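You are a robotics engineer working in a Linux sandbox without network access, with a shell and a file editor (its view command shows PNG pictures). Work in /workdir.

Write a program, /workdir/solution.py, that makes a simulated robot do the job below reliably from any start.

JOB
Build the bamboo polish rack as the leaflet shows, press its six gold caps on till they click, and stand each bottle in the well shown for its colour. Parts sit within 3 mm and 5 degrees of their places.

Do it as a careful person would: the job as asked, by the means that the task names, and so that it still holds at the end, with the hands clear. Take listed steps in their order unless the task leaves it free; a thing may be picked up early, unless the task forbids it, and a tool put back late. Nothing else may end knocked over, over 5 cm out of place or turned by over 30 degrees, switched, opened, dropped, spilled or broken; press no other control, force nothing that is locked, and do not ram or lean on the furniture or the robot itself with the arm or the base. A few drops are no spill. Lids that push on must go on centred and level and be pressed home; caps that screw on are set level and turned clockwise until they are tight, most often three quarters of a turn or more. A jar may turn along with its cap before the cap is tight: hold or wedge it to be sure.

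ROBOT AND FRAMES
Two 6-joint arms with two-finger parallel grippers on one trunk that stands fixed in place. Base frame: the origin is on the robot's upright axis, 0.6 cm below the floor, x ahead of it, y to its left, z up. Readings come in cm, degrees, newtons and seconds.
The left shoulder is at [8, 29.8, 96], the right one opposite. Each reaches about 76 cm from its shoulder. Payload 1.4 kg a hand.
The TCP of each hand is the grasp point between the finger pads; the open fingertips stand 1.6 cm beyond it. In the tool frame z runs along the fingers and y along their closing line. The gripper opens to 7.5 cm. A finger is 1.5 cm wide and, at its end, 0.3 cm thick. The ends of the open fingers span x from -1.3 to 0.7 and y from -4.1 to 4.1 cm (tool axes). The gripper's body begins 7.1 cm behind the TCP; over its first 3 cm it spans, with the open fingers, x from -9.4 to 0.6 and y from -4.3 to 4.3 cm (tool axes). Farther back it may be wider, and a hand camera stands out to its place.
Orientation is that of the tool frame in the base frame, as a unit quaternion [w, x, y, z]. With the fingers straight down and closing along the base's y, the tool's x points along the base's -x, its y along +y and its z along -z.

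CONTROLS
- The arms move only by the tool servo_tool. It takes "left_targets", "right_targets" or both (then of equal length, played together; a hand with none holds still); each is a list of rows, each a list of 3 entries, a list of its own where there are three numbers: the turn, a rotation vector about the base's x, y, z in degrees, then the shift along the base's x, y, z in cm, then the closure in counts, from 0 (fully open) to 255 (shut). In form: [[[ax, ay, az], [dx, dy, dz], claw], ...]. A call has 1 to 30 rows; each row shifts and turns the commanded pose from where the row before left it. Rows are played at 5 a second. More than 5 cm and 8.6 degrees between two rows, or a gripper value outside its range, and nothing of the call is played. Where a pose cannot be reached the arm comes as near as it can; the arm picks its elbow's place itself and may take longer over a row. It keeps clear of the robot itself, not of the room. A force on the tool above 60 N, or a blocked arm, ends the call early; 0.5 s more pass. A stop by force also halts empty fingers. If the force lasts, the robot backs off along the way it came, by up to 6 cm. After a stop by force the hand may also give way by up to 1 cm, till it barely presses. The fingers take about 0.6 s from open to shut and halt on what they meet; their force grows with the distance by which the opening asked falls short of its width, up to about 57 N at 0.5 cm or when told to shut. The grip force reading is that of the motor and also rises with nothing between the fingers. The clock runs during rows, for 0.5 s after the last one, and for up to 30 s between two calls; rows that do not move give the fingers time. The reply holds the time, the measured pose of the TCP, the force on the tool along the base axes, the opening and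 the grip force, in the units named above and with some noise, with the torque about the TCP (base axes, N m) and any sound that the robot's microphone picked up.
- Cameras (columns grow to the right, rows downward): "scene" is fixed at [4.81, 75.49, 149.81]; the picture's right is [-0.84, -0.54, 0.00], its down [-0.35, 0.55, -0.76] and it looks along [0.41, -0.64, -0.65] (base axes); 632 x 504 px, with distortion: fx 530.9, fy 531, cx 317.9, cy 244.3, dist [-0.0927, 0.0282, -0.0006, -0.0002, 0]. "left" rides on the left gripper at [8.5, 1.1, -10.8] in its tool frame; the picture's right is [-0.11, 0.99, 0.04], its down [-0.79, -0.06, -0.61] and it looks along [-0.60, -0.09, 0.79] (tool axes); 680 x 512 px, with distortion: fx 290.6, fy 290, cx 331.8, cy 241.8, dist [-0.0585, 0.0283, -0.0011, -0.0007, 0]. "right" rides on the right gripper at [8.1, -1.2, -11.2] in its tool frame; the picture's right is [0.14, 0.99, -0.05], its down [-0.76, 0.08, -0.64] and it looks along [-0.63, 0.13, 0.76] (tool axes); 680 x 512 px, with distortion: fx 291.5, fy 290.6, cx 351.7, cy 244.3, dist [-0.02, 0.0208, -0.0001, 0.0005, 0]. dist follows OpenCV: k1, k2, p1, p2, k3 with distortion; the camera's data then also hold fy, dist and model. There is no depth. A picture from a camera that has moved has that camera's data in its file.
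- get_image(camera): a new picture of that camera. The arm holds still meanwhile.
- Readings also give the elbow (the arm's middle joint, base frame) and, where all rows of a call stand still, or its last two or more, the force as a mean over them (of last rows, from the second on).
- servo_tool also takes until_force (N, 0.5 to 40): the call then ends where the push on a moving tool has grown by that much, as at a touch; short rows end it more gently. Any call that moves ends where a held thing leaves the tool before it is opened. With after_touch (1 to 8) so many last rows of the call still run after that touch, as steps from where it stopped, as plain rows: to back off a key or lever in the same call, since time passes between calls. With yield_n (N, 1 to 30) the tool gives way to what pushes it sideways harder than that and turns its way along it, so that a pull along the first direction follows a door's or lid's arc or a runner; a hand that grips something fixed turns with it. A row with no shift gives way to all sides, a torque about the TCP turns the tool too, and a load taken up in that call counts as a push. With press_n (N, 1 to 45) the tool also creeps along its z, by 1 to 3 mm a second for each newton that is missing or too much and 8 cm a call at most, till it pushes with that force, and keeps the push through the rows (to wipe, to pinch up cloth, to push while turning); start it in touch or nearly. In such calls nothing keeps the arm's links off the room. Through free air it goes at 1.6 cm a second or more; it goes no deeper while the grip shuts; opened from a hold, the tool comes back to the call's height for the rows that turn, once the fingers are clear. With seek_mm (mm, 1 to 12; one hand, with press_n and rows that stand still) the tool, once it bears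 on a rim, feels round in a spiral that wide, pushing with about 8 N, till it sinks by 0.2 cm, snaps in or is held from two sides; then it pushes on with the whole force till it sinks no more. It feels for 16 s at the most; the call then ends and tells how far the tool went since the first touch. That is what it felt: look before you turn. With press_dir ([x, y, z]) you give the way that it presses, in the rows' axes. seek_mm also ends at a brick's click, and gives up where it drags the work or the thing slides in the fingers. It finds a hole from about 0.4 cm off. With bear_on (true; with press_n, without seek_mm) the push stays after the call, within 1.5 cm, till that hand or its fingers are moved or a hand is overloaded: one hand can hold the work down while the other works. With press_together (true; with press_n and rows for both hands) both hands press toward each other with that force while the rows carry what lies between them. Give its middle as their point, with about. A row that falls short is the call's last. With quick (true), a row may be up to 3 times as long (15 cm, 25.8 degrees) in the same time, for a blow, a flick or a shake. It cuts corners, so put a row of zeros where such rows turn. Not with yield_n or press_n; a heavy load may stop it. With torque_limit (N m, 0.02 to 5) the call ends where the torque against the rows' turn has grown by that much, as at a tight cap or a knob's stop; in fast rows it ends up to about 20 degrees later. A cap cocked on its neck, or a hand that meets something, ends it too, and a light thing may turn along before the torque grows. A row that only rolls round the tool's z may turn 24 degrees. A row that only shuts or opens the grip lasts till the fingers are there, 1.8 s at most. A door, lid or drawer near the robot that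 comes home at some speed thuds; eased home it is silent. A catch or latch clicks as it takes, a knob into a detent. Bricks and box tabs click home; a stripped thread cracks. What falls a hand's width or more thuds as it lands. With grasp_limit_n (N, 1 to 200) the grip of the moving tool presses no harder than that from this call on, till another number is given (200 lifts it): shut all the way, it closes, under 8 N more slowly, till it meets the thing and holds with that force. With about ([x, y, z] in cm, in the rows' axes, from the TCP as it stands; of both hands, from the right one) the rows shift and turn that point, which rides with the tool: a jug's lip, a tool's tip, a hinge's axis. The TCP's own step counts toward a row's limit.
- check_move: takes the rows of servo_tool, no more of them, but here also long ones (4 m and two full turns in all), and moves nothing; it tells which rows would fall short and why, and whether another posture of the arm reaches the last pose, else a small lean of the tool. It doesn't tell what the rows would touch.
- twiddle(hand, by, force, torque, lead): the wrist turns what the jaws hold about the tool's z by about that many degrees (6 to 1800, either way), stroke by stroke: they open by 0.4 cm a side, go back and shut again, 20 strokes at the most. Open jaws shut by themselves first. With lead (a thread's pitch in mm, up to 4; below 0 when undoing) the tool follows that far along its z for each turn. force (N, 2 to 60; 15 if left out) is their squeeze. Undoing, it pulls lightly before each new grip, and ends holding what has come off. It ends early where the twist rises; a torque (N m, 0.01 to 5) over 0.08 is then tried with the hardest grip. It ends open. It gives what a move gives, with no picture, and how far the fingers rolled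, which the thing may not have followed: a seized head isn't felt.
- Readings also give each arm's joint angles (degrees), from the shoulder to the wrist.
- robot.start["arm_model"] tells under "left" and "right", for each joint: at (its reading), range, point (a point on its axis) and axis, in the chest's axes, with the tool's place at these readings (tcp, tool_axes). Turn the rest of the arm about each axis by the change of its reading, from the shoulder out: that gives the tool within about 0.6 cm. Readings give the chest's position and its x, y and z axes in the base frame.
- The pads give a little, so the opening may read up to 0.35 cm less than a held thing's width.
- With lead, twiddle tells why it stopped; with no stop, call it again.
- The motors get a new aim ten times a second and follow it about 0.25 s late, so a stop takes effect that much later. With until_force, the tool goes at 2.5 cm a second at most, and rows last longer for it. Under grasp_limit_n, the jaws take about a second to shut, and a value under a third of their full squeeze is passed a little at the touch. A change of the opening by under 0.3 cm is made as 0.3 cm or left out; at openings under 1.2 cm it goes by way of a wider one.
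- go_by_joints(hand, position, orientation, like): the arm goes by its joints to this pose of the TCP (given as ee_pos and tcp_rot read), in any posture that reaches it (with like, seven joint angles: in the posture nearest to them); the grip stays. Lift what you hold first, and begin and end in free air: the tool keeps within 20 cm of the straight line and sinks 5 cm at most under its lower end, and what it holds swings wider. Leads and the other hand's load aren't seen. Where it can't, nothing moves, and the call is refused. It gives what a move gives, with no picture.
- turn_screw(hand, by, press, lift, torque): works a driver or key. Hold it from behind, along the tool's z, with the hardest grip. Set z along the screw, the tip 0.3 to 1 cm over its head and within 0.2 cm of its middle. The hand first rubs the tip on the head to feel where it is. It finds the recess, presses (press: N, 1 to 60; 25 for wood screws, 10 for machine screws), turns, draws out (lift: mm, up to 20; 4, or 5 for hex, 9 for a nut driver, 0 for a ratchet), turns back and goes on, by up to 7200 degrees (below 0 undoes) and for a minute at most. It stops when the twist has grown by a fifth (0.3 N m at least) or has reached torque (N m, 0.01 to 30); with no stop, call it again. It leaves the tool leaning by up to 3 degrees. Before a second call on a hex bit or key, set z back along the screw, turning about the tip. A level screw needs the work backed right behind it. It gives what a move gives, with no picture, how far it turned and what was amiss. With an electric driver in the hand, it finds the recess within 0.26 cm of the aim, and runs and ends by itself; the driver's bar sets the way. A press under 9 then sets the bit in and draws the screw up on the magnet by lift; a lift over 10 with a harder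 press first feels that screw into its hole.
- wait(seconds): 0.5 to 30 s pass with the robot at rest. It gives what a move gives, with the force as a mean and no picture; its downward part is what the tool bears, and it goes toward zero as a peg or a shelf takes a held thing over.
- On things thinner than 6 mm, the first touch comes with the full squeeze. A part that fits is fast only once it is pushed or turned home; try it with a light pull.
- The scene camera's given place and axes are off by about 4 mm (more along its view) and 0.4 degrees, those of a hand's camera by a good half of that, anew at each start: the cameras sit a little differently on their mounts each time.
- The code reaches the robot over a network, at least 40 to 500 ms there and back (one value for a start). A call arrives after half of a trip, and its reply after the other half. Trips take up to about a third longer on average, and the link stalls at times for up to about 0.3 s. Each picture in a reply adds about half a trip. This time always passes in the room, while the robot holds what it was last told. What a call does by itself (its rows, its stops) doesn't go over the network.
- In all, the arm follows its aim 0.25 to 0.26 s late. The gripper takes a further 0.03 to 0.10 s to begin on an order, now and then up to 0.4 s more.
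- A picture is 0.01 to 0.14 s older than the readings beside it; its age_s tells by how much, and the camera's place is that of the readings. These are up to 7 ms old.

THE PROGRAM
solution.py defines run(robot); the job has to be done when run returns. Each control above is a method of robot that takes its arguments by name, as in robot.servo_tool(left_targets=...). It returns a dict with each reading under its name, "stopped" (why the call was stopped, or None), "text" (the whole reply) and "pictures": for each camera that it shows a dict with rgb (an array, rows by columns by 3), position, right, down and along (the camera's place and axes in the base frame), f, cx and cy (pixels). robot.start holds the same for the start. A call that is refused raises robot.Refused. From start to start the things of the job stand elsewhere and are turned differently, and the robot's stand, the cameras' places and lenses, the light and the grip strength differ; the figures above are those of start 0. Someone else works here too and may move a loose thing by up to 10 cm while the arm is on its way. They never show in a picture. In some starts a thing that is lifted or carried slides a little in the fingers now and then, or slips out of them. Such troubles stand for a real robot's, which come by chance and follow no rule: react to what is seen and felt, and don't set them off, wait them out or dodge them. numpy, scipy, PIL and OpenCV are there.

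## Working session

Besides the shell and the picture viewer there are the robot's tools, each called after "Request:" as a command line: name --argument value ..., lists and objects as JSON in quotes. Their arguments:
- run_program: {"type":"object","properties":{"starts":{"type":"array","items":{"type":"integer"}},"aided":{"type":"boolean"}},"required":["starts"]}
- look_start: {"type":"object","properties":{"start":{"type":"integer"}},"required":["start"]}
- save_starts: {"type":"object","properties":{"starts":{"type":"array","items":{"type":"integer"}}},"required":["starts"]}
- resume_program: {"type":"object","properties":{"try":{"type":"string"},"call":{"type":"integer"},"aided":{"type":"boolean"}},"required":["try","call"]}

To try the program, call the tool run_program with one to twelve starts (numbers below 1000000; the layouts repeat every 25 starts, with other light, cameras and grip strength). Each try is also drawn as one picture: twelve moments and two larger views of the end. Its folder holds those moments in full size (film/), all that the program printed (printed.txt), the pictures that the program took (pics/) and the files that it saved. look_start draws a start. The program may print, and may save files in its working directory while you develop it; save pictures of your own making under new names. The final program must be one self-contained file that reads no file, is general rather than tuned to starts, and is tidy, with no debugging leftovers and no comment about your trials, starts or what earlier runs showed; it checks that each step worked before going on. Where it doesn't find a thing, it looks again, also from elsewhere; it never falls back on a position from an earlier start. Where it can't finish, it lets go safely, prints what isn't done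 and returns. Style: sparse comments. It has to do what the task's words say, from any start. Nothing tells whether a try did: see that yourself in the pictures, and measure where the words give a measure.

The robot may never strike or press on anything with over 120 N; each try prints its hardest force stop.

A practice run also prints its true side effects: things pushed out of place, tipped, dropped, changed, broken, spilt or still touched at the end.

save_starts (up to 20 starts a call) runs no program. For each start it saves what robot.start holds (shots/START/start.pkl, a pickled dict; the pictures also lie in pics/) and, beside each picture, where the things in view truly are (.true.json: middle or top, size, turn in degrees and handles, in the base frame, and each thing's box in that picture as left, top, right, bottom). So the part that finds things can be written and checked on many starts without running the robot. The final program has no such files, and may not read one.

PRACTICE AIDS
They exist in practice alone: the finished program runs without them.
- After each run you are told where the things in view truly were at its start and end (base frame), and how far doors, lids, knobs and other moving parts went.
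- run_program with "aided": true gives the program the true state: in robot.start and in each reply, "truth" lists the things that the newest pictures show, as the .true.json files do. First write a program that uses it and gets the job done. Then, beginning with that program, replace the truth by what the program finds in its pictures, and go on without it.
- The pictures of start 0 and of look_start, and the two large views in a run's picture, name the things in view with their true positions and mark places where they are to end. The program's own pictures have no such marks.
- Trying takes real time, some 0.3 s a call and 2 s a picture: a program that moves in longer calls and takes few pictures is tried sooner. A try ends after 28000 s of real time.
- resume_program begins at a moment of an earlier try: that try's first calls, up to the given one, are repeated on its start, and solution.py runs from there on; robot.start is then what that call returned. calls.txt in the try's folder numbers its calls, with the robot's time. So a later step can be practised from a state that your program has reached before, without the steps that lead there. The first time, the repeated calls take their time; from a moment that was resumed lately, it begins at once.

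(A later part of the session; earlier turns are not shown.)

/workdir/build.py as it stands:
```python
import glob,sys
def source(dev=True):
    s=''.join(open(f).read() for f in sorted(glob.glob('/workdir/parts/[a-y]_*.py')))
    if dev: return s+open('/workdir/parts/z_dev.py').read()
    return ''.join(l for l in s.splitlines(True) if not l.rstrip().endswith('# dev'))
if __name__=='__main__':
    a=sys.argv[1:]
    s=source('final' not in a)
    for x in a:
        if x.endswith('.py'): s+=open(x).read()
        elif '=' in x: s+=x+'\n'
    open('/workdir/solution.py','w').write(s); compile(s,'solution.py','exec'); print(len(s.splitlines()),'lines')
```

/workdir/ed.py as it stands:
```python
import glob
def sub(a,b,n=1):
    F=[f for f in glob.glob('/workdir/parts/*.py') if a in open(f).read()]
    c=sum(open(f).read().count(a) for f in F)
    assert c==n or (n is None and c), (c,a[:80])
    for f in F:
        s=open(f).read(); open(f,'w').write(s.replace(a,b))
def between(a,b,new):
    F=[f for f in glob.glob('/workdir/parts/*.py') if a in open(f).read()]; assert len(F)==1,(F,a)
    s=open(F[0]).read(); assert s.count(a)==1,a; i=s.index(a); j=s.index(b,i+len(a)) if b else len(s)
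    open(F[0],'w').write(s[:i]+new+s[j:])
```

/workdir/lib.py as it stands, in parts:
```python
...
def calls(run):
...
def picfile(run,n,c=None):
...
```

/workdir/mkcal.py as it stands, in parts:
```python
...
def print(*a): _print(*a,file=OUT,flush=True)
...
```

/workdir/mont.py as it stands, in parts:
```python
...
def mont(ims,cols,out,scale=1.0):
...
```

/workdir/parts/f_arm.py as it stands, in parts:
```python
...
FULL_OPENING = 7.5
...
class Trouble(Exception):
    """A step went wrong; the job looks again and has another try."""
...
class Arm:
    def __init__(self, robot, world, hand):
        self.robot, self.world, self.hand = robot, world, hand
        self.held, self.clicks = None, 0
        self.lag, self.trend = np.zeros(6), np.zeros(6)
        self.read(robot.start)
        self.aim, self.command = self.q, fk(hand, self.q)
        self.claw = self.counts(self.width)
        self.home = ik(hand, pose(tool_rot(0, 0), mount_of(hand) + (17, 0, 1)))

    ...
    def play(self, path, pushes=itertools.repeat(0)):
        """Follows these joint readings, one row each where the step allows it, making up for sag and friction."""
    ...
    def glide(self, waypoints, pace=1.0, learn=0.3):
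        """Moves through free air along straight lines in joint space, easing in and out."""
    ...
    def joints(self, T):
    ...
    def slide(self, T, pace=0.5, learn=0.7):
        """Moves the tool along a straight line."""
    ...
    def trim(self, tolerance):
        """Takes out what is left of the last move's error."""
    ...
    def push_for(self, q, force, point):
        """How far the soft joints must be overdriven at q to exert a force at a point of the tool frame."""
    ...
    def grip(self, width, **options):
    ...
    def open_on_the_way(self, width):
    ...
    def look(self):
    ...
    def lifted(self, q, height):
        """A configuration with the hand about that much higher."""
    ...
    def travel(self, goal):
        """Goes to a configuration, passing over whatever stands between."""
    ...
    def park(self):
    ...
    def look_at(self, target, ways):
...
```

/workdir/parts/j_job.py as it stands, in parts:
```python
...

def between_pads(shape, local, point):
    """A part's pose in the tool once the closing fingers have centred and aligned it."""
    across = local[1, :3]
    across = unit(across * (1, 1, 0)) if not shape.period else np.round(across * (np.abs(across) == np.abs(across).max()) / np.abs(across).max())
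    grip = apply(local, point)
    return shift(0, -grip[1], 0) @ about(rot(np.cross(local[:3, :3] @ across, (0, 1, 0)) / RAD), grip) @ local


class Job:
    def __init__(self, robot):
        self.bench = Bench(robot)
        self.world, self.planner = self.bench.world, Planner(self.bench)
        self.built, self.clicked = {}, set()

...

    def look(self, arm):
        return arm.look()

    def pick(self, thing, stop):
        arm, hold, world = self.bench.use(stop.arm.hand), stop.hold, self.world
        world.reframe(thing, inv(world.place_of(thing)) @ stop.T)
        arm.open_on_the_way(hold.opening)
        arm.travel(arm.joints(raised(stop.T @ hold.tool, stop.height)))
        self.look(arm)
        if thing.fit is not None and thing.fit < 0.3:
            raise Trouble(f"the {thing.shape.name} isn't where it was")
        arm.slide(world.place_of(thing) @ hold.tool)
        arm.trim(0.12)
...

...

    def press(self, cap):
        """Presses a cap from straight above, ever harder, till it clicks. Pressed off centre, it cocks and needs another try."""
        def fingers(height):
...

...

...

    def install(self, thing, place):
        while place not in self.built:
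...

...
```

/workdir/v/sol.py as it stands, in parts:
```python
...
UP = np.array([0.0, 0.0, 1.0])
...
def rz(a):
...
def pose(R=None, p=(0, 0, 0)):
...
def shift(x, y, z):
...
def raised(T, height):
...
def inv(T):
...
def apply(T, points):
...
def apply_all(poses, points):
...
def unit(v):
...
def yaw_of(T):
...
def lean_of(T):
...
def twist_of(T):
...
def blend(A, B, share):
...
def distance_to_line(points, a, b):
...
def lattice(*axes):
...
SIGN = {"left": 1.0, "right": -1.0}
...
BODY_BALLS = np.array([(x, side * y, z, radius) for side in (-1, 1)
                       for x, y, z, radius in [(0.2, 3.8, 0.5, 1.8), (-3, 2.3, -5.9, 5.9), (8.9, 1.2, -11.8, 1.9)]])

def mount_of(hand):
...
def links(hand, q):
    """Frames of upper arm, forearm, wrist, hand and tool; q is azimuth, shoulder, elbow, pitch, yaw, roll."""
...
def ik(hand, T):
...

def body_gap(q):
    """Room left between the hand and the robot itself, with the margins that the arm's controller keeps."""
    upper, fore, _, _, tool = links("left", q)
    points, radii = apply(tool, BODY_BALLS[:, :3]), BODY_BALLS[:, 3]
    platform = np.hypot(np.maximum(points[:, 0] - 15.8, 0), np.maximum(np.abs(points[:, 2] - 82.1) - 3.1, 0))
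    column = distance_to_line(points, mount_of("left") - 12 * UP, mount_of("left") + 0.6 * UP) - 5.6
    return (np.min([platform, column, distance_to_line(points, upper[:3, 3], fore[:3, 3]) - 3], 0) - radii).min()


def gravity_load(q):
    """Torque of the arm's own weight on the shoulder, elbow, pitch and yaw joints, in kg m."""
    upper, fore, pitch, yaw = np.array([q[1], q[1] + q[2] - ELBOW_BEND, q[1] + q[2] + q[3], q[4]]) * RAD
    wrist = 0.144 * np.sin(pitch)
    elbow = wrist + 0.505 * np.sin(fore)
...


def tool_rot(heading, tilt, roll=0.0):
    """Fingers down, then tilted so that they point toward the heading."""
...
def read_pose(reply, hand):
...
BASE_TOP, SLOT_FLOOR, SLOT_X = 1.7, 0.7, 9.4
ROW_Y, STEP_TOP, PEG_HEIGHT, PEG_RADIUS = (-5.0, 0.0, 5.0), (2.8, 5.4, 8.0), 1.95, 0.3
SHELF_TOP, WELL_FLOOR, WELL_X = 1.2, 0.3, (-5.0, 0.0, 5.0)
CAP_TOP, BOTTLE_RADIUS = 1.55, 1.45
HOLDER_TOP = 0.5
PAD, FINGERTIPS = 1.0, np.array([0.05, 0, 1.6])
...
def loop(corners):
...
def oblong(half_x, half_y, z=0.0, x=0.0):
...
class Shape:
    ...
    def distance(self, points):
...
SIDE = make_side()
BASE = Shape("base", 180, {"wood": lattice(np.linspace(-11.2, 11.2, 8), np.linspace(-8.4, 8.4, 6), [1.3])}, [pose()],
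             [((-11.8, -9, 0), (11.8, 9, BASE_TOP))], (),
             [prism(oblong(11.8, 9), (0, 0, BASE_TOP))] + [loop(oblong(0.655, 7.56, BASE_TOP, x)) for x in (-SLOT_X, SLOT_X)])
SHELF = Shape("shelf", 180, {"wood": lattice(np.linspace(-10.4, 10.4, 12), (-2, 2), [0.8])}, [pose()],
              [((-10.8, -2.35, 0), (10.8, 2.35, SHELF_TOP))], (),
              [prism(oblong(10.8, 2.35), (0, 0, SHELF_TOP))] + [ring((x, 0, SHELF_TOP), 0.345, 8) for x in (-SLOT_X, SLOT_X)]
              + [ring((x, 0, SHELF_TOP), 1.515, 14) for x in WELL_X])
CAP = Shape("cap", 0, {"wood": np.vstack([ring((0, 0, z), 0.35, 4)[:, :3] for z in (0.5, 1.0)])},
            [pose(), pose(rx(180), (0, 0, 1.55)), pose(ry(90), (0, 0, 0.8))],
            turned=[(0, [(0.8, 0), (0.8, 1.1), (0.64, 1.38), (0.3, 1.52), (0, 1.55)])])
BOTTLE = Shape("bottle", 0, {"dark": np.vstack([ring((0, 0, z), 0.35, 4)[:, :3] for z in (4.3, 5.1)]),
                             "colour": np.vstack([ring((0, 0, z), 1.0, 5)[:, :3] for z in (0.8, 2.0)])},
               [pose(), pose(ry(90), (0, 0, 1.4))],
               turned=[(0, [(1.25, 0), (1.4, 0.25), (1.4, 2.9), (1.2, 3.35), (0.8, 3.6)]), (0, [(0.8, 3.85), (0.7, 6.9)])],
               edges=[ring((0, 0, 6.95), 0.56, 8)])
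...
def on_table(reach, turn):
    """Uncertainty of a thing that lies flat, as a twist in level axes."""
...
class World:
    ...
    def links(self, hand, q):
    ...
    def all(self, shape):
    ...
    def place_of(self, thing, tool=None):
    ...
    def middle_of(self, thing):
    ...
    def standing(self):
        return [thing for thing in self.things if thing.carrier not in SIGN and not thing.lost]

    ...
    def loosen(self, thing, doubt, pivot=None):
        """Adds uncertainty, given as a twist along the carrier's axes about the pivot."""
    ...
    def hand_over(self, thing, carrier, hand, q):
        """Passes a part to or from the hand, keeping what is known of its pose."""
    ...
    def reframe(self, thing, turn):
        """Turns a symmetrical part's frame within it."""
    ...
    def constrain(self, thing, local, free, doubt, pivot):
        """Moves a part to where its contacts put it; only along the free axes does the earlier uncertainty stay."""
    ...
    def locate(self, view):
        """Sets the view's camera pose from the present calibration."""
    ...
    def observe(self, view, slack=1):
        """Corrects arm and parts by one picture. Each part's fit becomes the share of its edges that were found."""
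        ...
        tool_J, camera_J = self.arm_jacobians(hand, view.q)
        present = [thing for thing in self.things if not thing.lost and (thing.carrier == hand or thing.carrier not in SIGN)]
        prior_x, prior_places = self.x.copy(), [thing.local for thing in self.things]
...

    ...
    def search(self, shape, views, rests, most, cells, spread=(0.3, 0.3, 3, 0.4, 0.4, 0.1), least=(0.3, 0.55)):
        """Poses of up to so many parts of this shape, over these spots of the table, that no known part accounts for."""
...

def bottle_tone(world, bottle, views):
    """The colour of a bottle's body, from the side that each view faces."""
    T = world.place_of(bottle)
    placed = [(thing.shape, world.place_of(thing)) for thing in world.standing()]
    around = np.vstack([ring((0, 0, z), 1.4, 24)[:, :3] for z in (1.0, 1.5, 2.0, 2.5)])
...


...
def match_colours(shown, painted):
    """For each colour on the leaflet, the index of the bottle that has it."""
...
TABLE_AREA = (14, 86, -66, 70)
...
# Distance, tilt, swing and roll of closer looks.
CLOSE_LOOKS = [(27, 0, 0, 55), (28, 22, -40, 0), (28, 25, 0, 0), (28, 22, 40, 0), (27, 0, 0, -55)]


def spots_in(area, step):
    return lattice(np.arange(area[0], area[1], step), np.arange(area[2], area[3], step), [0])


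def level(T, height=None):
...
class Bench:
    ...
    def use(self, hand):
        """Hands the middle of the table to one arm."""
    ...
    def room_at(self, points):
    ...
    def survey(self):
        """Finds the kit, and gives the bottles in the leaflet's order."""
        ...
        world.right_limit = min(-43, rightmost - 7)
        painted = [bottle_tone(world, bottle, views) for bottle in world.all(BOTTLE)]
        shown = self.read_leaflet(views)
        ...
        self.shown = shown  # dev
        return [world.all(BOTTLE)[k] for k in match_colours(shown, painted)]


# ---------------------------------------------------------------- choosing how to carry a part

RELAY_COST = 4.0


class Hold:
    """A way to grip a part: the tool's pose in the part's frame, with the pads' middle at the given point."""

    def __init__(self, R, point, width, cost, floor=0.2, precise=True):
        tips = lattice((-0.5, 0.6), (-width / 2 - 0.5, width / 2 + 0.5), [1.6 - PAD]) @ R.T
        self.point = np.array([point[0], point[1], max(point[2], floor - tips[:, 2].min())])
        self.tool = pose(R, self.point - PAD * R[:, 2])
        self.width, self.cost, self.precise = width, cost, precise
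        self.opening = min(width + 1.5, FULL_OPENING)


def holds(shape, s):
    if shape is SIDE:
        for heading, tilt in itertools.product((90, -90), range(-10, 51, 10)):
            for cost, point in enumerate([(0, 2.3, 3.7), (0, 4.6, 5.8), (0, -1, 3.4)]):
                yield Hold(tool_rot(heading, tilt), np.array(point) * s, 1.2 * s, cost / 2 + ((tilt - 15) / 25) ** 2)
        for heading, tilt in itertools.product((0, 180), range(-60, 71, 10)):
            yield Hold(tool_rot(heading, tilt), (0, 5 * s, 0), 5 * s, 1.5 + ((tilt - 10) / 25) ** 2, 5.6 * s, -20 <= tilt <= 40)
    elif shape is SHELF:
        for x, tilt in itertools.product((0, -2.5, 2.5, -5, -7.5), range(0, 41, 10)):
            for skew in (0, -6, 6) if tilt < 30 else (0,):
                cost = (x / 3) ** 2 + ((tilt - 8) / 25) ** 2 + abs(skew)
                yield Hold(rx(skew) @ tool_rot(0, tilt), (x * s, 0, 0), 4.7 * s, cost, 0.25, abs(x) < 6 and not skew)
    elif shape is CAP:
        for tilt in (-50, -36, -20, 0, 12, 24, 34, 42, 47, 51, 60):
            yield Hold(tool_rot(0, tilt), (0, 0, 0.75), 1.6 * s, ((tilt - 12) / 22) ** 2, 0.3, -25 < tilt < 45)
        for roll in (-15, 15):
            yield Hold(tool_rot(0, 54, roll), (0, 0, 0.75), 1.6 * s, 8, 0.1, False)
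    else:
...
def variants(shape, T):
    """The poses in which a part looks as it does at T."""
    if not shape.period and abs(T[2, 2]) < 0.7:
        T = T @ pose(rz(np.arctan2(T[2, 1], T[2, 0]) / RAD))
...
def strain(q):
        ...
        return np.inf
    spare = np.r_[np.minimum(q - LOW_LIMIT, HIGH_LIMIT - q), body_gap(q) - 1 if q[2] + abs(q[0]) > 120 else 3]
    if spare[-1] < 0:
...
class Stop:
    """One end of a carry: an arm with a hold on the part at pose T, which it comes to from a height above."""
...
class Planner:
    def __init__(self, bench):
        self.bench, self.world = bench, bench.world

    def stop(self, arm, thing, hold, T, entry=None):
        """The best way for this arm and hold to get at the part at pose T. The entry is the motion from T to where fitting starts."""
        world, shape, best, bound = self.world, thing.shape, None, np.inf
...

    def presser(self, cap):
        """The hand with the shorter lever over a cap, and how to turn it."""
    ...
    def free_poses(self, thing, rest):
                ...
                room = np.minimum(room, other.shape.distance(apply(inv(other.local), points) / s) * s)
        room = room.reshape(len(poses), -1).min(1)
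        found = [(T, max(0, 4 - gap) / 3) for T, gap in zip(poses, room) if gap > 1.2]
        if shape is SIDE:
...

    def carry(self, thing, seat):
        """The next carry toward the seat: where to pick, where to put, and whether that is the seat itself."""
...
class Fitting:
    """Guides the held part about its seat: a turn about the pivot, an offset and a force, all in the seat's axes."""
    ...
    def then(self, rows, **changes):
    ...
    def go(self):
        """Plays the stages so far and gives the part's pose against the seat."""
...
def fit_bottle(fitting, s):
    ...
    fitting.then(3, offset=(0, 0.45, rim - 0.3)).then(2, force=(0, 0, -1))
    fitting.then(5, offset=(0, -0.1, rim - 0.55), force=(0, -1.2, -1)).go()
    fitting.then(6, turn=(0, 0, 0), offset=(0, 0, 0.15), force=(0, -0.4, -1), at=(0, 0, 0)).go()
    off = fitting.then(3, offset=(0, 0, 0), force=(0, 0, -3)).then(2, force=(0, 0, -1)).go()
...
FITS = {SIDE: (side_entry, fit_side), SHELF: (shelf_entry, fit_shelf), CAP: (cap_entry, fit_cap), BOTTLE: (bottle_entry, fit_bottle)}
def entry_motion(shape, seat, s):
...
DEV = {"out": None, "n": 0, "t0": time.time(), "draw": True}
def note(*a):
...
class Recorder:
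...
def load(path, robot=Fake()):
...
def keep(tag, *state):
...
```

```bash
cd /workdir && cat > t36.py <<'E'
from lib import *
C=calls('runs/040_start10')
B=np.vstack([BODY_BALLS,[(-4.4,0,-17,5)]])
for n,name,kw,r in C:
    if n in (424,427,428,429):
        T=read_pose(r,'right'); P=apply(T,B[:,:3]); print(n,T[:3,3],ik('right',T),r['left_ee_pos'],r['left_grip_width'])
        O=apply(read_pose(r,'left'),B[:,:3]); d=np.linalg.norm(P[:,None]-O,axis=2)-B[:,3]-B[:,3:]; print(d.min(),np.unravel_index(d.argmin(),d.shape), (distance_to_line(P,mount_of('left')-12*UP,mount_of('left')+26*UP)-B[:,3]).min())
from t33 import ok,oth
S=calls('runs/037_start10')[0][3]
def g(h,q):
    o='left' if h=='right' else 'right'; L=links(h,q); P=np.vstack([apply(L[-1],B[:,:3]),L[2][:3,3]]); M=links(o,ik(o,read_pose(S,o))); O=np.vstack([apply(M[-1],B[:,:3]),M[2][:3,3]]); r=np.r_[B[:,3],4]
    return (np.linalg.norm(P[:,None]-O,axis=2)-r-r[:,None]).min()
print(np.sort([g(*x) for x in ok])[:20],np.sort([g(*x) for x in oth])[-20:])
E
python3 t36.py
```

```text
424 [27.54 22.07 92.17] [67.98 52.33 44.55 53.37  7.11 21.63] [23.33, 30.07, 97.23] 0.0
-5.459130794742015 (np.int64(4), np.int64(1)) 15.312597181640472
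427 [27.69 22.05 92.12] [67.85 52.3  44.76 53.09  7.15 21.58] [23.33, 30.07, 97.23] 0.0
-5.407217129746087 (np.int64(4), np.int64(1)) 15.454621641122943
428 [27.69 22.05 92.13] [67.85 52.3  44.73 53.12  7.15 21.58] [23.33, 30.07, 97.23] 0.0
-5.413836889986418 (np.int64(4), np.int64(1)) 15.454621641122943
429 [27.69 22.05 92.13] [67.85 52.3  44.73 53.12  7.15 21.58] [23.33, 30.07, 97.23] 0.0
-5.413836889986418 (np.int64(4), np.int64(1)) 15.454621641122943
6063 184 141
[-9.61 -9.34 -8.36 -7.1  -6.54 -6.48 -6.05 -5.73 -5.6  -5.47 -5.25 -5.   -4.96 -4.91 -4.77 -4.7  -4.52 -4.5  -4.31 -4.27] [ 1.18  1.22  1.37  1.38  1.49  1.74  1.87  2.05  2.2   2.23  2.4   2.59  2.78  3.26  3.56  3.66  3.79  3.83  4.2  11.49]
```

```bash
cd /workdir && cat > e1.py <<'E'
from ed import *
between('def body_gap(q):','def gravity_load','''def body_gap(q):
    """Room between the hand and the robot's trunk, its own arm and the parked one, less the controller's margins."""
    upper, fore, _, _, tool = links("left", q)
    points, mount = apply(tool, BODY_BALLS[:, :3]), mount_of("left")
    x, y, z = (points - mount).T
    trunk = np.linalg.norm(np.maximum([x - 9.8, np.abs(z + 13.9) - 3.1], 0), axis=0)
    parked = np.linalg.norm(np.maximum([x - 27, 55.5 - np.abs(y), -1 - z], 0), axis=0)
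    column = distance_to_line(points, mount - 12 * UP, mount + 0.6 * UP) - 5.6
    own = distance_to_line(points, upper[:3, 3], fore[:3, 3]) - 3
    return (np.min([trunk, parked, column, own], 0) - BODY_BALLS[:, 3]).min()


''')
sub('(8.9, 1.2, -11.8, 1.9)]])','(8.9, 1.2, -11.8, 1.9), (-4.4, 1, -18, 5)]])')
sub('if q[2] + abs(q[0]) > 120 else 3]','if q[2] + 2 * abs(q[0]) > 120 else 3]')
sub('1.2, 0.3, (-5.0, 0.0, 5.0)','1.2, 0.4, (-5.0, 0.0, 5.0)')
sub('''    def __init__(self, R, point, width, cost, floor=0.2, precise=True):''','''    def __init__(self, R, point, width, cost, floor=0.2, precise=True, slack=1.5):''')
sub('min(width + 1.5, FULL_OPENING)','min(width + slack, FULL_OPENING)')
sub('''def holds(shape, s):
    if shape is SIDE:''','''def holds(shape, s):
    if shape is BASE:
        for end, y, tilt in itertools.product((-1, 1), (-5, -2.5, 0), (0, 10, 20, 30)):
            yield Hold(tool_rot(90, tilt), (end * 10.93 * s, y * s, 0), 1.75 * s, (tilt / 30) ** 2, 0.95 * s, slack=0.85)
    elif shape is SIDE:''')
sub('''    if not shape.period and abs(T[2, 2]) < 0.7:''','''    if shape is BASE:
        return [T]
    if not shape.period and abs(T[2, 2]) < 0.7:''')
sub('''        self.bench, self.world = bench, bench.world

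''','''        self.bench, self.world = bench, bench.world
        self.kept_free = []

''')
sub('''        room = room.reshape(len(poses), -1).min(1)
''','''        for T in self.kept_free:
            room = np.minimum(room, BASE.distance(apply(inv(T), points) / s) * s - 2)
        room = room.reshape(len(poses), -1).min(1)
''')
sub('''    def presser(self, cap):''','''    def base_move(self):
        """The way to where the arms' levers are short enough to press each cap home, and the parts that stand in it."""
        world, base, s = self.world, self.bench.base, self.world.scale
        moves = lattice(np.arange(-15, 6), np.arange(-14, 15), (-16, -8, 0, 8, 16))
        poses = np.array([shift(x, y, 0) @ base.local @ pose(rz(turn)) for x, y, turn in moves])
        pegs = apply_all(poses, lattice((-SLOT_X, SLOT_X), ROW_Y, [0]) * s)
        lever = np.min([np.linalg.norm((pegs - mount_of(hand))[..., :2], axis=2) for hand in SIGN], 0).max(1)
        costs = (np.maximum(0, lever - 45.3) / 1.2) ** 2 + (np.maximum(0, 39 - poses[:, 0, 3]) / 2) ** 2 + 8 * poses[:, 0, 0] ** 2
        costs += 1.5 * moves.any(1) + 0.05 * np.linalg.norm(moves * (1, 1, 0.3), axis=1)
        others = [thing for thing in world.standing() if thing is not base and not thing.carrier]
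        feet = [apply(thing.local, thing.shape.skin * s) * (1, 1, 0) + 0.8 * UP for thing in others]
        rim = loop(oblong(11.8, 9))[:, :3] * s
        best, bound = ([], []), costs[~moves.any(1)][0]
        for k in np.argsort(costs):
            if costs[k] >= bound:
                break
            way = [blend(base.local, poses[k], share) for share in (0.25, 0.5, 0.75, 1)]
            gaps = np.min([BASE.distance(apply(inv(T), np.vstack(feet)) / s) * s for T in way], 0)
            gaps = np.minimum.reduceat(gaps, np.cumsum([0] + [len(points) for points in feet[:-1]]))
            blocking = [thing for thing, gap in zip(others, gaps) if gap < (3 if thing.in_holder else 1.6)]
            overhang = np.maximum(0, 0.5 - self.bench.room_at(apply_all(np.array(way), rim).reshape(-1, 3)))
            cost = costs[k] + sum({SIDE: 100, SHELF: 4}.get(thing.shape, 1.0) for thing in blocking) + 0.3 * (overhang ** 2).sum()
            if cost < bound:
                best, bound = (way, blocking), cost
        note("base move", base.local[:2, 3], yaw_of(base.local), [(T[:2, 3], yaw_of(T)) for T in best[0][-1:]], [t.shape.name for t in best[1]], bound)  # dev
        return best

    def base_grip(self, way):
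        """A hold on the base's rim with which one arm can drag it all the way."""
        base, options = self.bench.base, []
        for first in self.stops(base, base.local, list(holds(BASE, self.world.scale))):
            stops = [first] + [self.stop(first.arm, base, first.hold, T) for T in way]
            if all(stops):
                options.append((first.hold.cost + first.cost + max(stop.cost for stop in stops), first))
        if not options:
            raise Trouble("the base can't be reached")
        return min(options, key=lambda option: option[0])[1]

    def presser(self, cap):''')
between('    def carry(self, thing, seat):',None,'''    def best_few(self, stops, count):
        return [stop for arm in self.bench.arms.values() for stop in [stop for stop in stops if stop.arm is arm][:count]]

    def aside(self, thing, firsts=None):
        """Where to pick a part and where to put it down, out of the way."""
        firsts = firsts or self.stops(thing, self.world.place_of(thing), list(holds(thing.shape, self.world.scale)))
        for rest in (pose(), thing.shape.rests[-1]):
            relay = self.relay(thing, self.best_few(firsts, 4), [], rest, np.inf) if firsts else None
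            if relay:
                return relay
        raise Trouble(f"there is no way to move a {thing.shape.name}")

    def carry(self, thing, seat):
        """The next carry toward the seat: where to pick, where to put, and whether that is the seat itself."""
        choices = list(holds(thing.shape, self.world.scale))
        firsts = self.stops(thing, self.world.place_of(thing), choices)
        lasts = self.stops(thing, seat, [hold for hold in choices if hold.precise], entry_motion(thing.shape, seat, self.world.scale))
        if not firsts:
            raise Trouble(f"a {thing.shape.name} can't be reached")
        if not lasts:
            raise Trouble(f"the place of a {thing.shape.name} can't be reached")
        direct = [(a.cost + a.hold.cost + 1.5 * b.cost, a, b) for a in firsts for b in lasts if (a.arm, a.hold) == (b.arm, b.hold)]
        cost, pick, put = min(direct, key=lambda option: option[0], default=(np.inf, None, None))
        if cost > RELAY_COST + 1:
            relay = self.relay(thing, self.best_few(firsts, 4), self.best_few(lasts, 2), pose(), cost - RELAY_COST)
            if relay or not pick:
                return *(relay or self.aside(thing, firsts)), False
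        return pick, put, True
''')
sub('''        return [thing for thing in self.things if thing.carrier not in SIGN and not thing.lost]''',
'''        return [thing for thing in self.things if thing.carrier not in SIGN and not thing.lost and not (thing.carrier and thing.carrier.lost)]''')
sub('''        present = [thing for thing in self.things if not thing.lost and (thing.carrier == hand or thing.carrier not in SIGN)]''',
'''        present = self.standing() + [thing for thing in self.things if thing.carrier == hand]''')
sub('''def bottle_tone(world, bottle, views):
    """The colour of a bottle's body, from the side that each view faces."""
    T = world.place_of(bottle)
''','''def bottle_tone(world, T, views):
    """The colour of the body of the bottle at T, from the side that each view faces."""
''')
sub('bottle_tone(world, bottle, views) for','bottle_tone(world, bottle.local, views) for')
sub('''        return [world.all(BOTTLE)[k] for k in match_colours(shown, painted)]
''','''        return [world.all(BOTTLE)[k] for k in match_colours(shown, painted)]

    def find_again(self, thing):
        """Looks for a lost part round its last place, from more and more sides, and then all over the table."""
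        world, last, views = self.world, self.world.middle_of(thing) * (1, 1, 0), []
        cells = spots_in(TABLE_AREA, 1.0 if thing is self.base else 0.4)
        cells = cells[self.room_at(cells) > (-10 if thing.shape.period else -2.5)]
        for hand in sorted(SIGN, key=lambda hand: np.linalg.norm(last - mount_of(hand))):
            arm = self.use(hand)
            arm.open_on_the_way(FULL_OPENING)
            views += arm.look_at(last, SEARCH_LOOKS)
            keep("search", self, thing, views)  # dev
            if views and self.recognise(thing, views, cells[np.linalg.norm(cells - last, axis=1) < 16]):
                return
        sweep = self.sweep("left") + self.sweep("right")
        for view in sweep:
            world.observe(view)
        keep("search", self, thing, views + sweep)  # dev
        if not self.recognise(thing, views + sweep, cells):
            raise Trouble(f"a {thing.shape.name} wasn't found again")

    def recognise(self, thing, views, cells):
        world, shape = self.world, thing.shape
        for view in views:
            world.locate(view)
        for T, score in world.search(shape, views, shape.rests, 3 if shape is BOTTLE else 1, cells, least=(0.3, 0.5)):
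            owner, tone = thing, bottle_tone(world, T, views) if shape is BOTTLE else None
            if tone is not None:
                owner = min(world.all(BOTTLE), key=lambda other: np.linalg.norm((other.colour - tone) * (1, 1, 0.4)) - 0.3 * other.lost)
            if shape is BASE and T[0, 1] < 0:
                T = T @ pose(rz(180))
            note("refound", shape.name, world.things.index(owner), world.middle_of(owner), T[:3, 3], lean_of(T), score)  # dev
            world.put(owner, None, T, on_table(0.3, 2) + (1, 1, 0, 0, 0, 0.05))
            owner.in_holder = shape is SIDE and lean_of(T) < 20 and T[2, 3] > HOLDER_TOP / 2
        return not thing.lost
''')
sub('''

def spots_in(''','''SEARCH_LOOKS = [(28, 5), (28, 20, -35), (28, 20, 35)]


def spots_in(''')
sub('''(27, 0, 0, -55)]
SEARCH''','''(27, 0, 0, -55)]
SEARCH''')
sub('''        self.held, self.clicks = None, 0
''','''        self.held, self.hold, self.clicks = None, None, 0
''')
between('    def look(self, arm):\n        return','    def press(self, cap):','''    def grasp(self, thing, stop):
        arm, hold, world = self.bench.use(stop.arm.hand), stop.hold, self.world
        world.reframe(thing, inv(world.place_of(thing)) @ stop.T)
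        arm.open_on_the_way(hold.opening)
        arm.travel(arm.joints(raised(stop.T @ hold.tool, stop.height)))
        arm.look()
        note("  before grip", thing.fit)  # dev
        if thing.fit is not None and thing.fit < (0.5 if thing.shape.period else 0.3):
            thing.lost = True
            raise Trouble(f"the {thing.shape.name} isn't where it was")
        if thing.shape is BASE:
            arm.slide(raised(thing.local @ hold.tool, 1.3))
            arm.look()
            arm.slide(raised(thing.local @ hold.tool, 1.0))
            arm.trim(0.1)
        arm.slide(world.place_of(thing) @ hold.tool)
        arm.trim(0.12)
        arm.grip(0)
        note("  grip", arm.width, hold.width, arm.reply[arm.hand + "_grasp_force"])  # dev
        if abs(arm.width - hold.width) > 0.4:
            arm.grip(max(hold.opening, arm.width + 1))
            thing.lost = True
            raise Trouble(f"the {thing.shape.name} wasn't gripped")

    def pick(self, thing, stop):
        arm, world = stop.arm, self.world
        self.grasp(thing, stop)
        world.hand_over(thing, arm.hand, arm.hand, arm.q)
        world.constrain(thing, between_pads(thing.shape, thing.local, stop.hold.point), (0, 1, 0, 1, 0, 1),
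                        (0.4, 1.0, 0.4, 0.05, 0.04, 0.05), PAD * UP)
        arm.held, arm.hold = thing, stop.hold
        arm.slide(raised(arm.tool(), 3.5))
        arm.look()

    def release(self, arm, carrier, height):
        thing, arm.held = arm.held, None
        self.world.hand_over(thing, carrier, arm.hand, arm.q)
        self.world.loosen(thing, np.array([1, 1, 0.5, 0.06, 0.06, 0.08]))
        arm.grip(arm.hold.opening)
        arm.slide(raised(arm.tool(), height), learn=0.3)
        arm.look()

    def put_down(self, stop):
        arm = stop.arm
        fitting = Fitting(arm, shift(*stop.T[:3, 3]), stop.T, np.zeros(3), (0, 0, 0), (0, 0, 3))
        arm.travel(arm.joints(fitting.tool()))
        arm.look()
        fitting.then(3, offset=(0, 0, 0.5)).then(3, offset=(0, 0, 0)).then(1, force=(0, 0, -1)).go()
        self.release(arm, None, stop.height)

    def insert(self, thing, place, stop):
        arm, s = stop.arm, self.world.scale
        entry, fit = FITS[thing.shape]
        pivot, turn, offset = entry(s)
        way = pose(rz(round(yaw_of(inv(self.seat(place)) @ stop.T) / 15) * 15))

        def poised(height):
            seat = self.seat(place)
            return Fitting(arm, seat, seat @ way, pivot, turn, offset + UP * height)

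        arm.travel(arm.joints(poised(3.5).tool()))
        for _ in range(3):
            arm.look()
            arm.slide(poised(0.9).tool())
            arm.look()
            fitting = poised(0.6)
            arm.slide(fitting.tool())
            arm.trim(0.1)
            keep("fit", self, place, stop, fitting)  # dev
            fitted = fit(fitting, s)
            self.world.loosen(self.bench.base, on_table(0.15, 0.6))
            if fitted:
                break
            note("MISFIT", thing.shape.name)  # dev
            arm.slide(raised(arm.tool(), 1.5), learn=0)
            arm.slide(poised(2).tool())
        else:
            raise Trouble(f"the {thing.shape.name} wouldn't go in")
        self.world.reframe(thing, inv(way))
        self.release(arm, self.bench.base, stop.height)
        note("  seated", twist_of(inv(self.seat(place)) @ self.world.place_of(thing)), thing.fit)  # dev
        self.built[place] = thing

    def fetch_base(self):
        """Clears a way and drags the bare base by its rim to within a short reach."""
        world, base = self.world, self.bench.base
        for _ in range(3):
            way, blocking = self.planner.base_move()
            self.planner.kept_free = way
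            if not way:
                break
            for thing in sorted(blocking, key=lambda thing: -thing.shape.skin[:, 2].max()):
                pick, put = self.planner.aside(thing)
                note("ASIDE", thing.shape.name, pick.arm.hand, pick.T[:2, 3], put.T[:2, 3])  # dev
                self.pick(thing, pick)
                self.put_down(put)
            keep("step", self)  # dev
            stop = self.planner.base_grip(way)
            arm = stop.arm
            self.grasp(base, stop)
            start, in_hand = base.local, inv(arm.tool()) @ base.local
            step = (way[-1] - start)[:3, 3]
            shares = (1 - np.cos(np.linspace(0, np.pi, 8 + int(np.linalg.norm(step))))) / 2
            path = [arm.joints(blend(start, way[-1], share) @ inv(in_hand)) for share in shares]
            base.lost = True
            arm.play(path, [arm.push_for(q, BASE_DRAG * unit(step), in_hand[:3, 3]) for q in path])
            arm.play([arm.q] * 3)
            world.put(base, None, level(arm.tool() @ in_hand, 0), on_table(0.5, 3))
            arm.grip(stop.hold.opening)
            arm.slide(raised(arm.tool(), 4), learn=0.3)
            arm.open_on_the_way(FULL_OPENING)
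            arm.look_at(base.local[:3, 3], SEARCH_LOOKS[:2])
            note("dragged", arm.hand, base.local[:2, 3], yaw_of(base.local), base.fit)  # dev
        self.planner.kept_free = []

''')
sub('self.look(arm)','arm.look()')
sub('''def between_pads(''','''BASE_DRAG = 2.5
TRIES = 6


def between_pads(''')
between('    def install(self, thing, place):',None,'''    def install(self, place):
        shape, *index = place
        if shape is BOTTLE:
            thing = self.bottles[3 * (2 - index[0]) + index[1]]
        else:
            thing = min(self.loose(shape), key=lambda thing: self.world.middle_of(thing)[0])
        for _ in range(4):
            pick, put, final = self.planner.carry(thing, self.seat(place))
            note("CARRY", shape.name, self.world.things.index(thing), index, pick.arm.hand, "tilt", round(180 - lean_of(pick.hold.tool)), pick.hold.point, pick.cost, put.cost, final)  # dev
            self.pick(thing, pick)
            if final:
                return self.insert(thing, place, put)
            self.put_down(put)
        raise Trouble(f"a {shape.name} couldn't be brought to its place")

    def loose(self, shape):
        return [thing for thing in self.world.all(shape) if thing not in self.built.values()]

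    def free_hands(self):
        """After a trouble: backs off, and puts down whatever is still in the fingers."""
        for arm in self.bench.arms.values():
            if arm.held and arm.width < arm.hold.width - 0.6:
                self.world.hand_over(arm.held, None, arm.hand, arm.q)
                arm.held.lost, arm.held = True, None
            if arm.tool()[2, 3] < 18:
                arm.glide([arm.lifted(arm.q, height) for height in (1.5, 3)], 0.5, 0)
            if arm.held:
                self.put_down(self.planner.aside(arm.held, [Stop(arm, arm.hold, None, 0, 0)])[1])

    def attempt(self, action, *arguments):
        for left in reversed(range(TRIES)):
            try:
                if left < TRIES - 1:
                    self.free_hands()
                keep("step", self)  # dev
                for thing in self.world.things:
                    if thing.lost:
                        self.bench.find_again(thing)
                return action(*arguments)
            except Trouble as trouble:
                note("TROUBLE", trouble)  # dev
                if not left:
                    raise

    def build(self):
        self.bottles = self.bottles or self.bench.survey()
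        if not self.built:
            self.attempt(self.fetch_base)
        for place in PLACES:
            if DEV.get("stop") == len(self.built): return  # dev
            if place[0] is BOTTLE:
                for cap in [self.built[CAP, row, end] for end in (1, -1) for row in range(3)]:
                    if cap not in self.clicked:
                        self.attempt(self.press, cap)
            if place not in self.built:
                self.attempt(self.install, place)
        for arm in self.bench.arms.values():
            arm.park()
''')
sub('''TRIES = 6
''','''TRIES = 6
PLACES = ([(SIDE, end) for end in (1, -1)] + [(SHELF, row) for row in range(3)]
          + [(CAP, row, end) for row in (2, 1, 0) for end in (-1, 1)]
          + [(BOTTLE, row, column) for row in (2, 1, 0) for column in (2, 1, 0)])
''')
sub('self.built, self.clicked = {}, set()','self.bottles, self.built, self.clicked = [], {}, set()')
sub('''force=(0, -1.2, -1)).go()
    fitting.then(6, turn=(0, 0, 0), offset=(0, 0, 0.15), force=(0, -0.4, -1), at=(0, 0, 0)).go()''','''force=(0, -1.2, -1))
    fitting.then(6, turn=(0, 0, 0), offset=(0, 0, 0.15), force=(0, -0.2, -1), at=(0, 0, 0))''')
E
python3 e1.py; cat > x_job.py <<'E'
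STATE = None; STOP = None
def run(robot):
    DEV['stop'] = STOP
    try:
        if STATE:
            robot = Recorder(robot, int(os.path.basename(STATE).split('_')[0])); job = load('/workdir/runs/' + STATE, robot)[0]
            job.planner.kept_free = []
        else:
            robot = Recorder(robot); job = Job(robot)
        job.build()
    except Exception: note(traceback.format_exc()); print('FAIL')
    keep('end', job)
    note('time', time.time() - DEV['t0'], time.process_time())
E
ls runs/040_start10/state; python3 build.py x_job.py 'STATE="040_start10/state/423_step.pkl"'
```

```text
306_step.pkl
400_step.pkl
417_fit.pkl
423_step.pkl
431_end.pkl
2096 lines
```

Request:
resume_program --try "040_start10" --call 423 --aided true

```text
start 10: the program ran to its end; ended at 952 s after 151 calls; force stops 0; side effects: none; picture: runs/041_start10/film.png
truly, at the start (base frame, cm): rack base middle [39.8, -3.5, 75.0], turned -100.0 degrees; stepped side middle [44.3, 24.0, 79.4], turned 169.0 degrees; stepped side middle [49.1, 23.1, 79.4], turned 169.0 degrees; bamboo shelf middle [24.2, -31.9, 74.8], turned -90.0 degrees; gel polish bottle middle [29.6, 34.2, 77.5], turned -10.0 degrees; gel polish bottle middle [21.5, 30.4, 77.5], turned 23.0 degrees; gel polish bottle middle [29.3, 39.3, 77.5], turned -132.0 degrees; bamboo shelf middle [31.3, -31.5, 74.8], turned -86.0 degrees; gel polish bottle middle [43.3, 38.1, 77.5], turned -38.0 degrees; gel polish bottle middle [36.5, 39.9, 77.5], turned -50.0 degrees; gel polish bottle middle [24.9, 11.6, 77.5], turned 15.0 degrees; bamboo shelf middle [39.1, -32.5, 74.8], turned -78.0 degrees; gel polish bottle middle [21.3, 19.5, 77.5], turned 19.0 degrees; gel polish bottle middle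 [24.0, 24.6, 77.5], turned 85.0 degrees; gel polish bottle middle [32.2, 15.4, 77.5], turned -63.0 degrees; locking cap middle [51.5, -21.4, 74.9], turned 32.0 degrees
truly, at the end (base frame, cm): rack base middle [39.9, -3.5, 75.0], turned -100.0 degrees; stepped side middle [38.3, -12.3, 79.6], turned -100.0 degrees; stepped side middle [41.4, 5.3, 79.6], turned -100.0 degrees; bamboo shelf middle [35.1, -2.7, 78.1], turned 80.0 degrees; gel polish bottle middle [36.0, 2.0, 81.2], turned -36.0 degrees; gel polish bottle middle [35.1, -2.7, 81.2], turned -46.0 degrees; gel polish bottle middle [34.4, -7.4, 81.2], turned 115.0 degrees; bamboo shelf middle [39.8, -3.5, 80.6], turned 80.0 degrees; gel polish bottle middle [40.6, 1.2, 83.7], turned -62.0 degrees; gel polish bottle middle [39.8, -3.4, 83.7], turned -75.0 degrees; gel polish bottle middle [39.0, -8.1, 83.7], turned 82.0 degrees; bamboo shelf middle [44.4, -4.3, 83.0], turned 80.0 degrees; gel polish bottle middle [45.3, 0.4, 86.1], turned 100.0 degrees; gel polish bottle middle [44.5, -4.3, 86.1], turned -61.0 degrees; gel polish bottle middle [43.6, -9.0, 86.1], turned -88.0 degrees; locking cap middle [41.4, 5.3, 81.9], turned 6.0 degrees
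```

```bash
cd /workdir && ./lg 041 130 | grep -v -e " fit bottle.*:[01].[789]"
```

```text
/workdir/runs/041_start10
[423] CARRY bottle 11 [2, 1] left tilt 20 [0. 0. 4.92] 0.15 1.39 True
[426] before grip 0.79
[428] grip 1.38 1.47 56.2
[434] fit bottle11:1.00
[439] at [-0.05 0.34 0.02] [-0.14 0.07 0.04] F [-3.6, 4.4, 0.4] 
[442] seated [-0. 0.18 -0.3 -0.02 0.11 0.04] 0.74
[442] CARRY bottle 9 [2, 0] left tilt 20 [0. 0. 4.92] 0.25 0.85 True
[444] before grip 0.83
[447] grip 1.41 1.47 55.3
[451] fit bottle9:1.00
[457] at [ 0.18 -0.18 0.04] [-0.06 0.05 0.17] F [0.8, -1.1, 2.0] 
[460] seated [-0.2 0.24 -0.21 0.01 0.06 0.17] 0.97
[460] CARRY bottle 7 [1, 2] right tilt 0 [0. 0. 4.92] 0.27 0.21 True
[463] before grip 0.87
[467] grip 1.39 1.47 56.0
[475] at [ 0.03 -0.26 0.04] [ 0.13 -0.04 0.17] F [1.8, 1.7, 2.8] 
[478] seated [-0.27 -0.64 0.19 0.05 -0.01 0.16] 0.93
[478] CARRY bottle 8 [1, 1] left tilt 12 [0. 0. 4.92] 0.15 0.26 True
[481] before grip 0.83
[484] grip 1.4 1.47 56.0
[486] fit bottle8:0.67
[495] at [ 0.01 -0.16 -0.16] [-0.08 -0.11 0.24] F [-0.2, -1.2, 0.8] 
[498] seated [-0.41 -0.62 -0.23 -0.03 -0.06 0.24] 0.94
[498] CARRY bottle 6 [1, 0] left tilt 12 [0. 0. 4.92] 0.15 0.23 True
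[501] before grip 0.81
[504] grip 1.39 1.47 55.6
[508] fit bottle6:0.66
[510] fit bottle6:0.67
[515] at [-0.62 0.17 -0.12] [-0.08 -0.16 0.18] F [-0.3, 1.0, 1.3] 
[518] seated [-0.95 0.01 -0.09 -0.1 -0.1 0.18] 0.88
[518] CARRY bottle 20 [0, 2] left tilt 12 [0. 0. 4.92] 0.15 0.23 True
[520] before grip 0.84
[523] grip 1.38 1.47 56.0
[530] fit bottle20:0.66
[535] at [0.01 0.2 0.51] [-0.1 -0. 0.16] F [-2.2, 1.2, -1.3] 
[538] seated [-0.52 0.42 0.5 -0.06 0.03 0.17] 1.0
[538] CARRY bottle 12 [0, 1] left tilt 0 [0. 0. 4.92] 1.89 0.23 True
[540] before grip 0.92
[544] grip 1.39 1.47 56.0
[555] at [0.1 0.05 0. ] [-0.02 -0.03 0.25] F [5.1, -5.5, 1.1] 
[558] seated [-0.36 0.31 -0.08 -0.04 -0.02 0.24] 0.97
[558] CARRY bottle 10 [0, 0] left tilt 12 [0. 0. 4.92] 0.18 0.25 True
[560] before grip 0.91
[562] grip 1.39 1.47 56.0
[566] fit bottle10:0.65
[568] fit bottle10:0.63
[570] at [-0.26 -0.15 -0.01] [ 0.08 -0.18 0.12] F [0.3, -0.5, 5.3] 
[573] seated [-1.33 -0.33 0.08 0.03 -0.1 0.15] 0.88
[574] time 632.1 16.4
```

View /workdir/runs/041_start10/film.png

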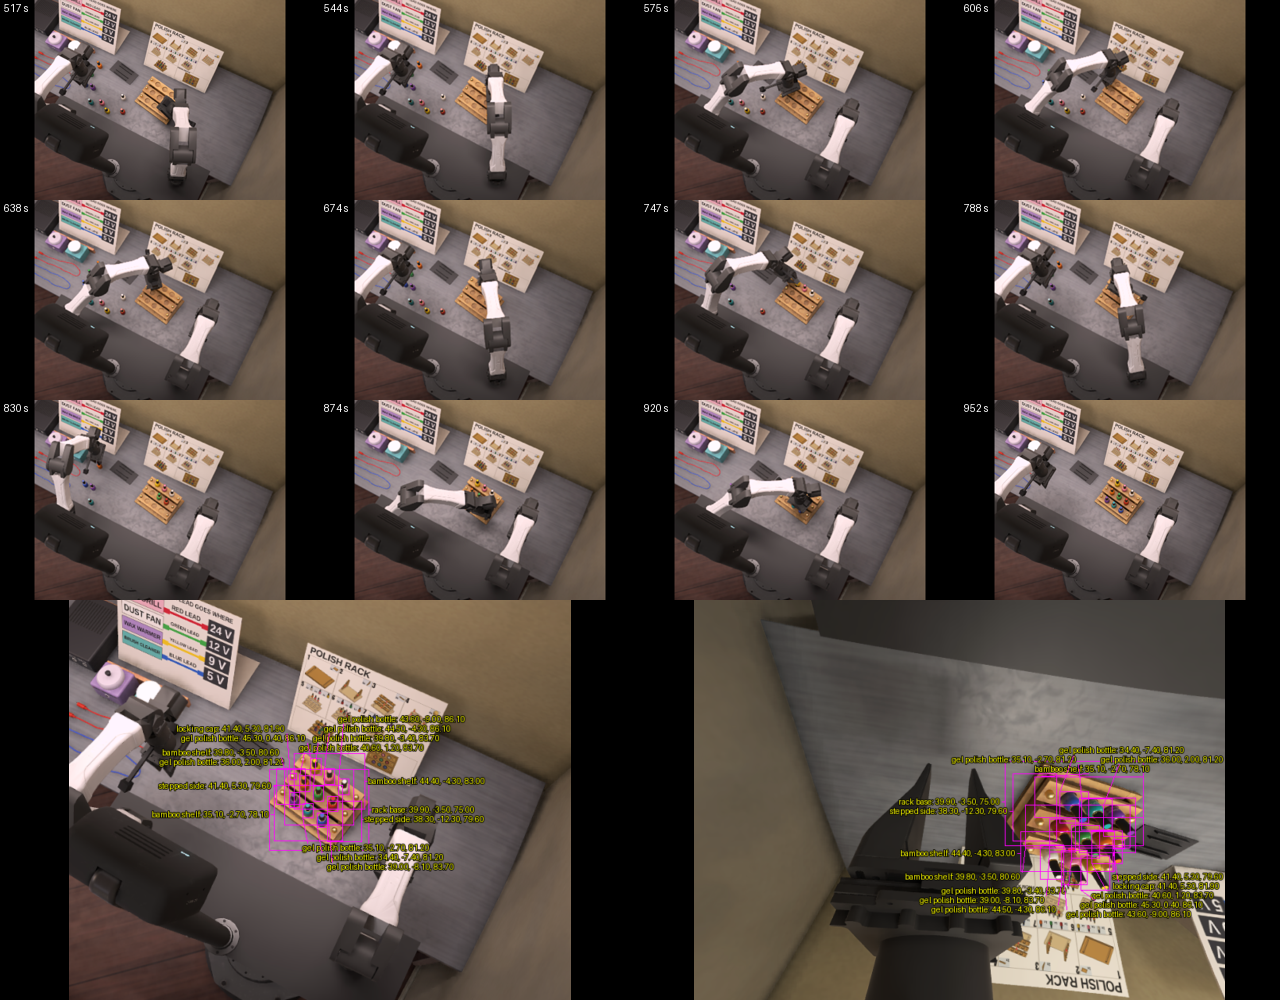

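```bash
cd /workdir && python3 - <<'E'
from lib import *
a=cv2.imread(sorted(glob.glob('runs/041_start10/pics/*left.png'),key=lambda f:int(os.path.basename(f).split('_')[0]))[-1])[::-1,::-1]
N=sorted(int(os.path.basename(f)[:-4]) for f in glob.glob('runs/015_start10/ov/*.jpg'))
b=cv2.imread(picfile('runs/015_start10',N[0]))[::-1,::-1]
mont([a.copy(),b.copy()],2,'v/m.png')
E
```

```text
(no output)
```

View /workdir/v/m.png

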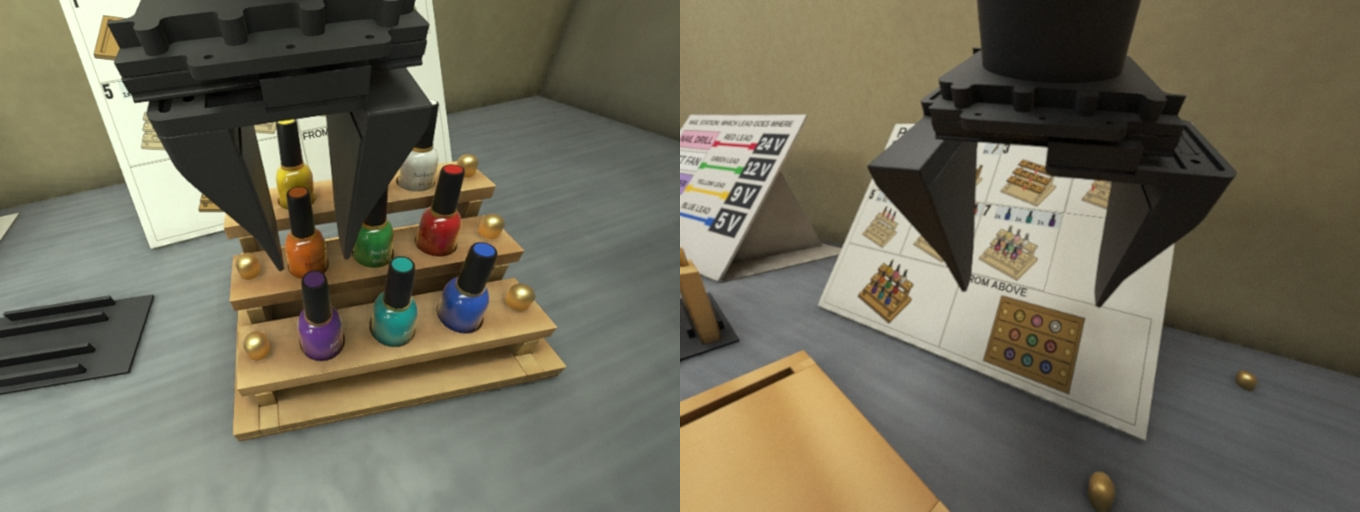

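```bash
cd /workdir
python3 build.py x_job.py STOP=5
```

```text
2096 lines
```

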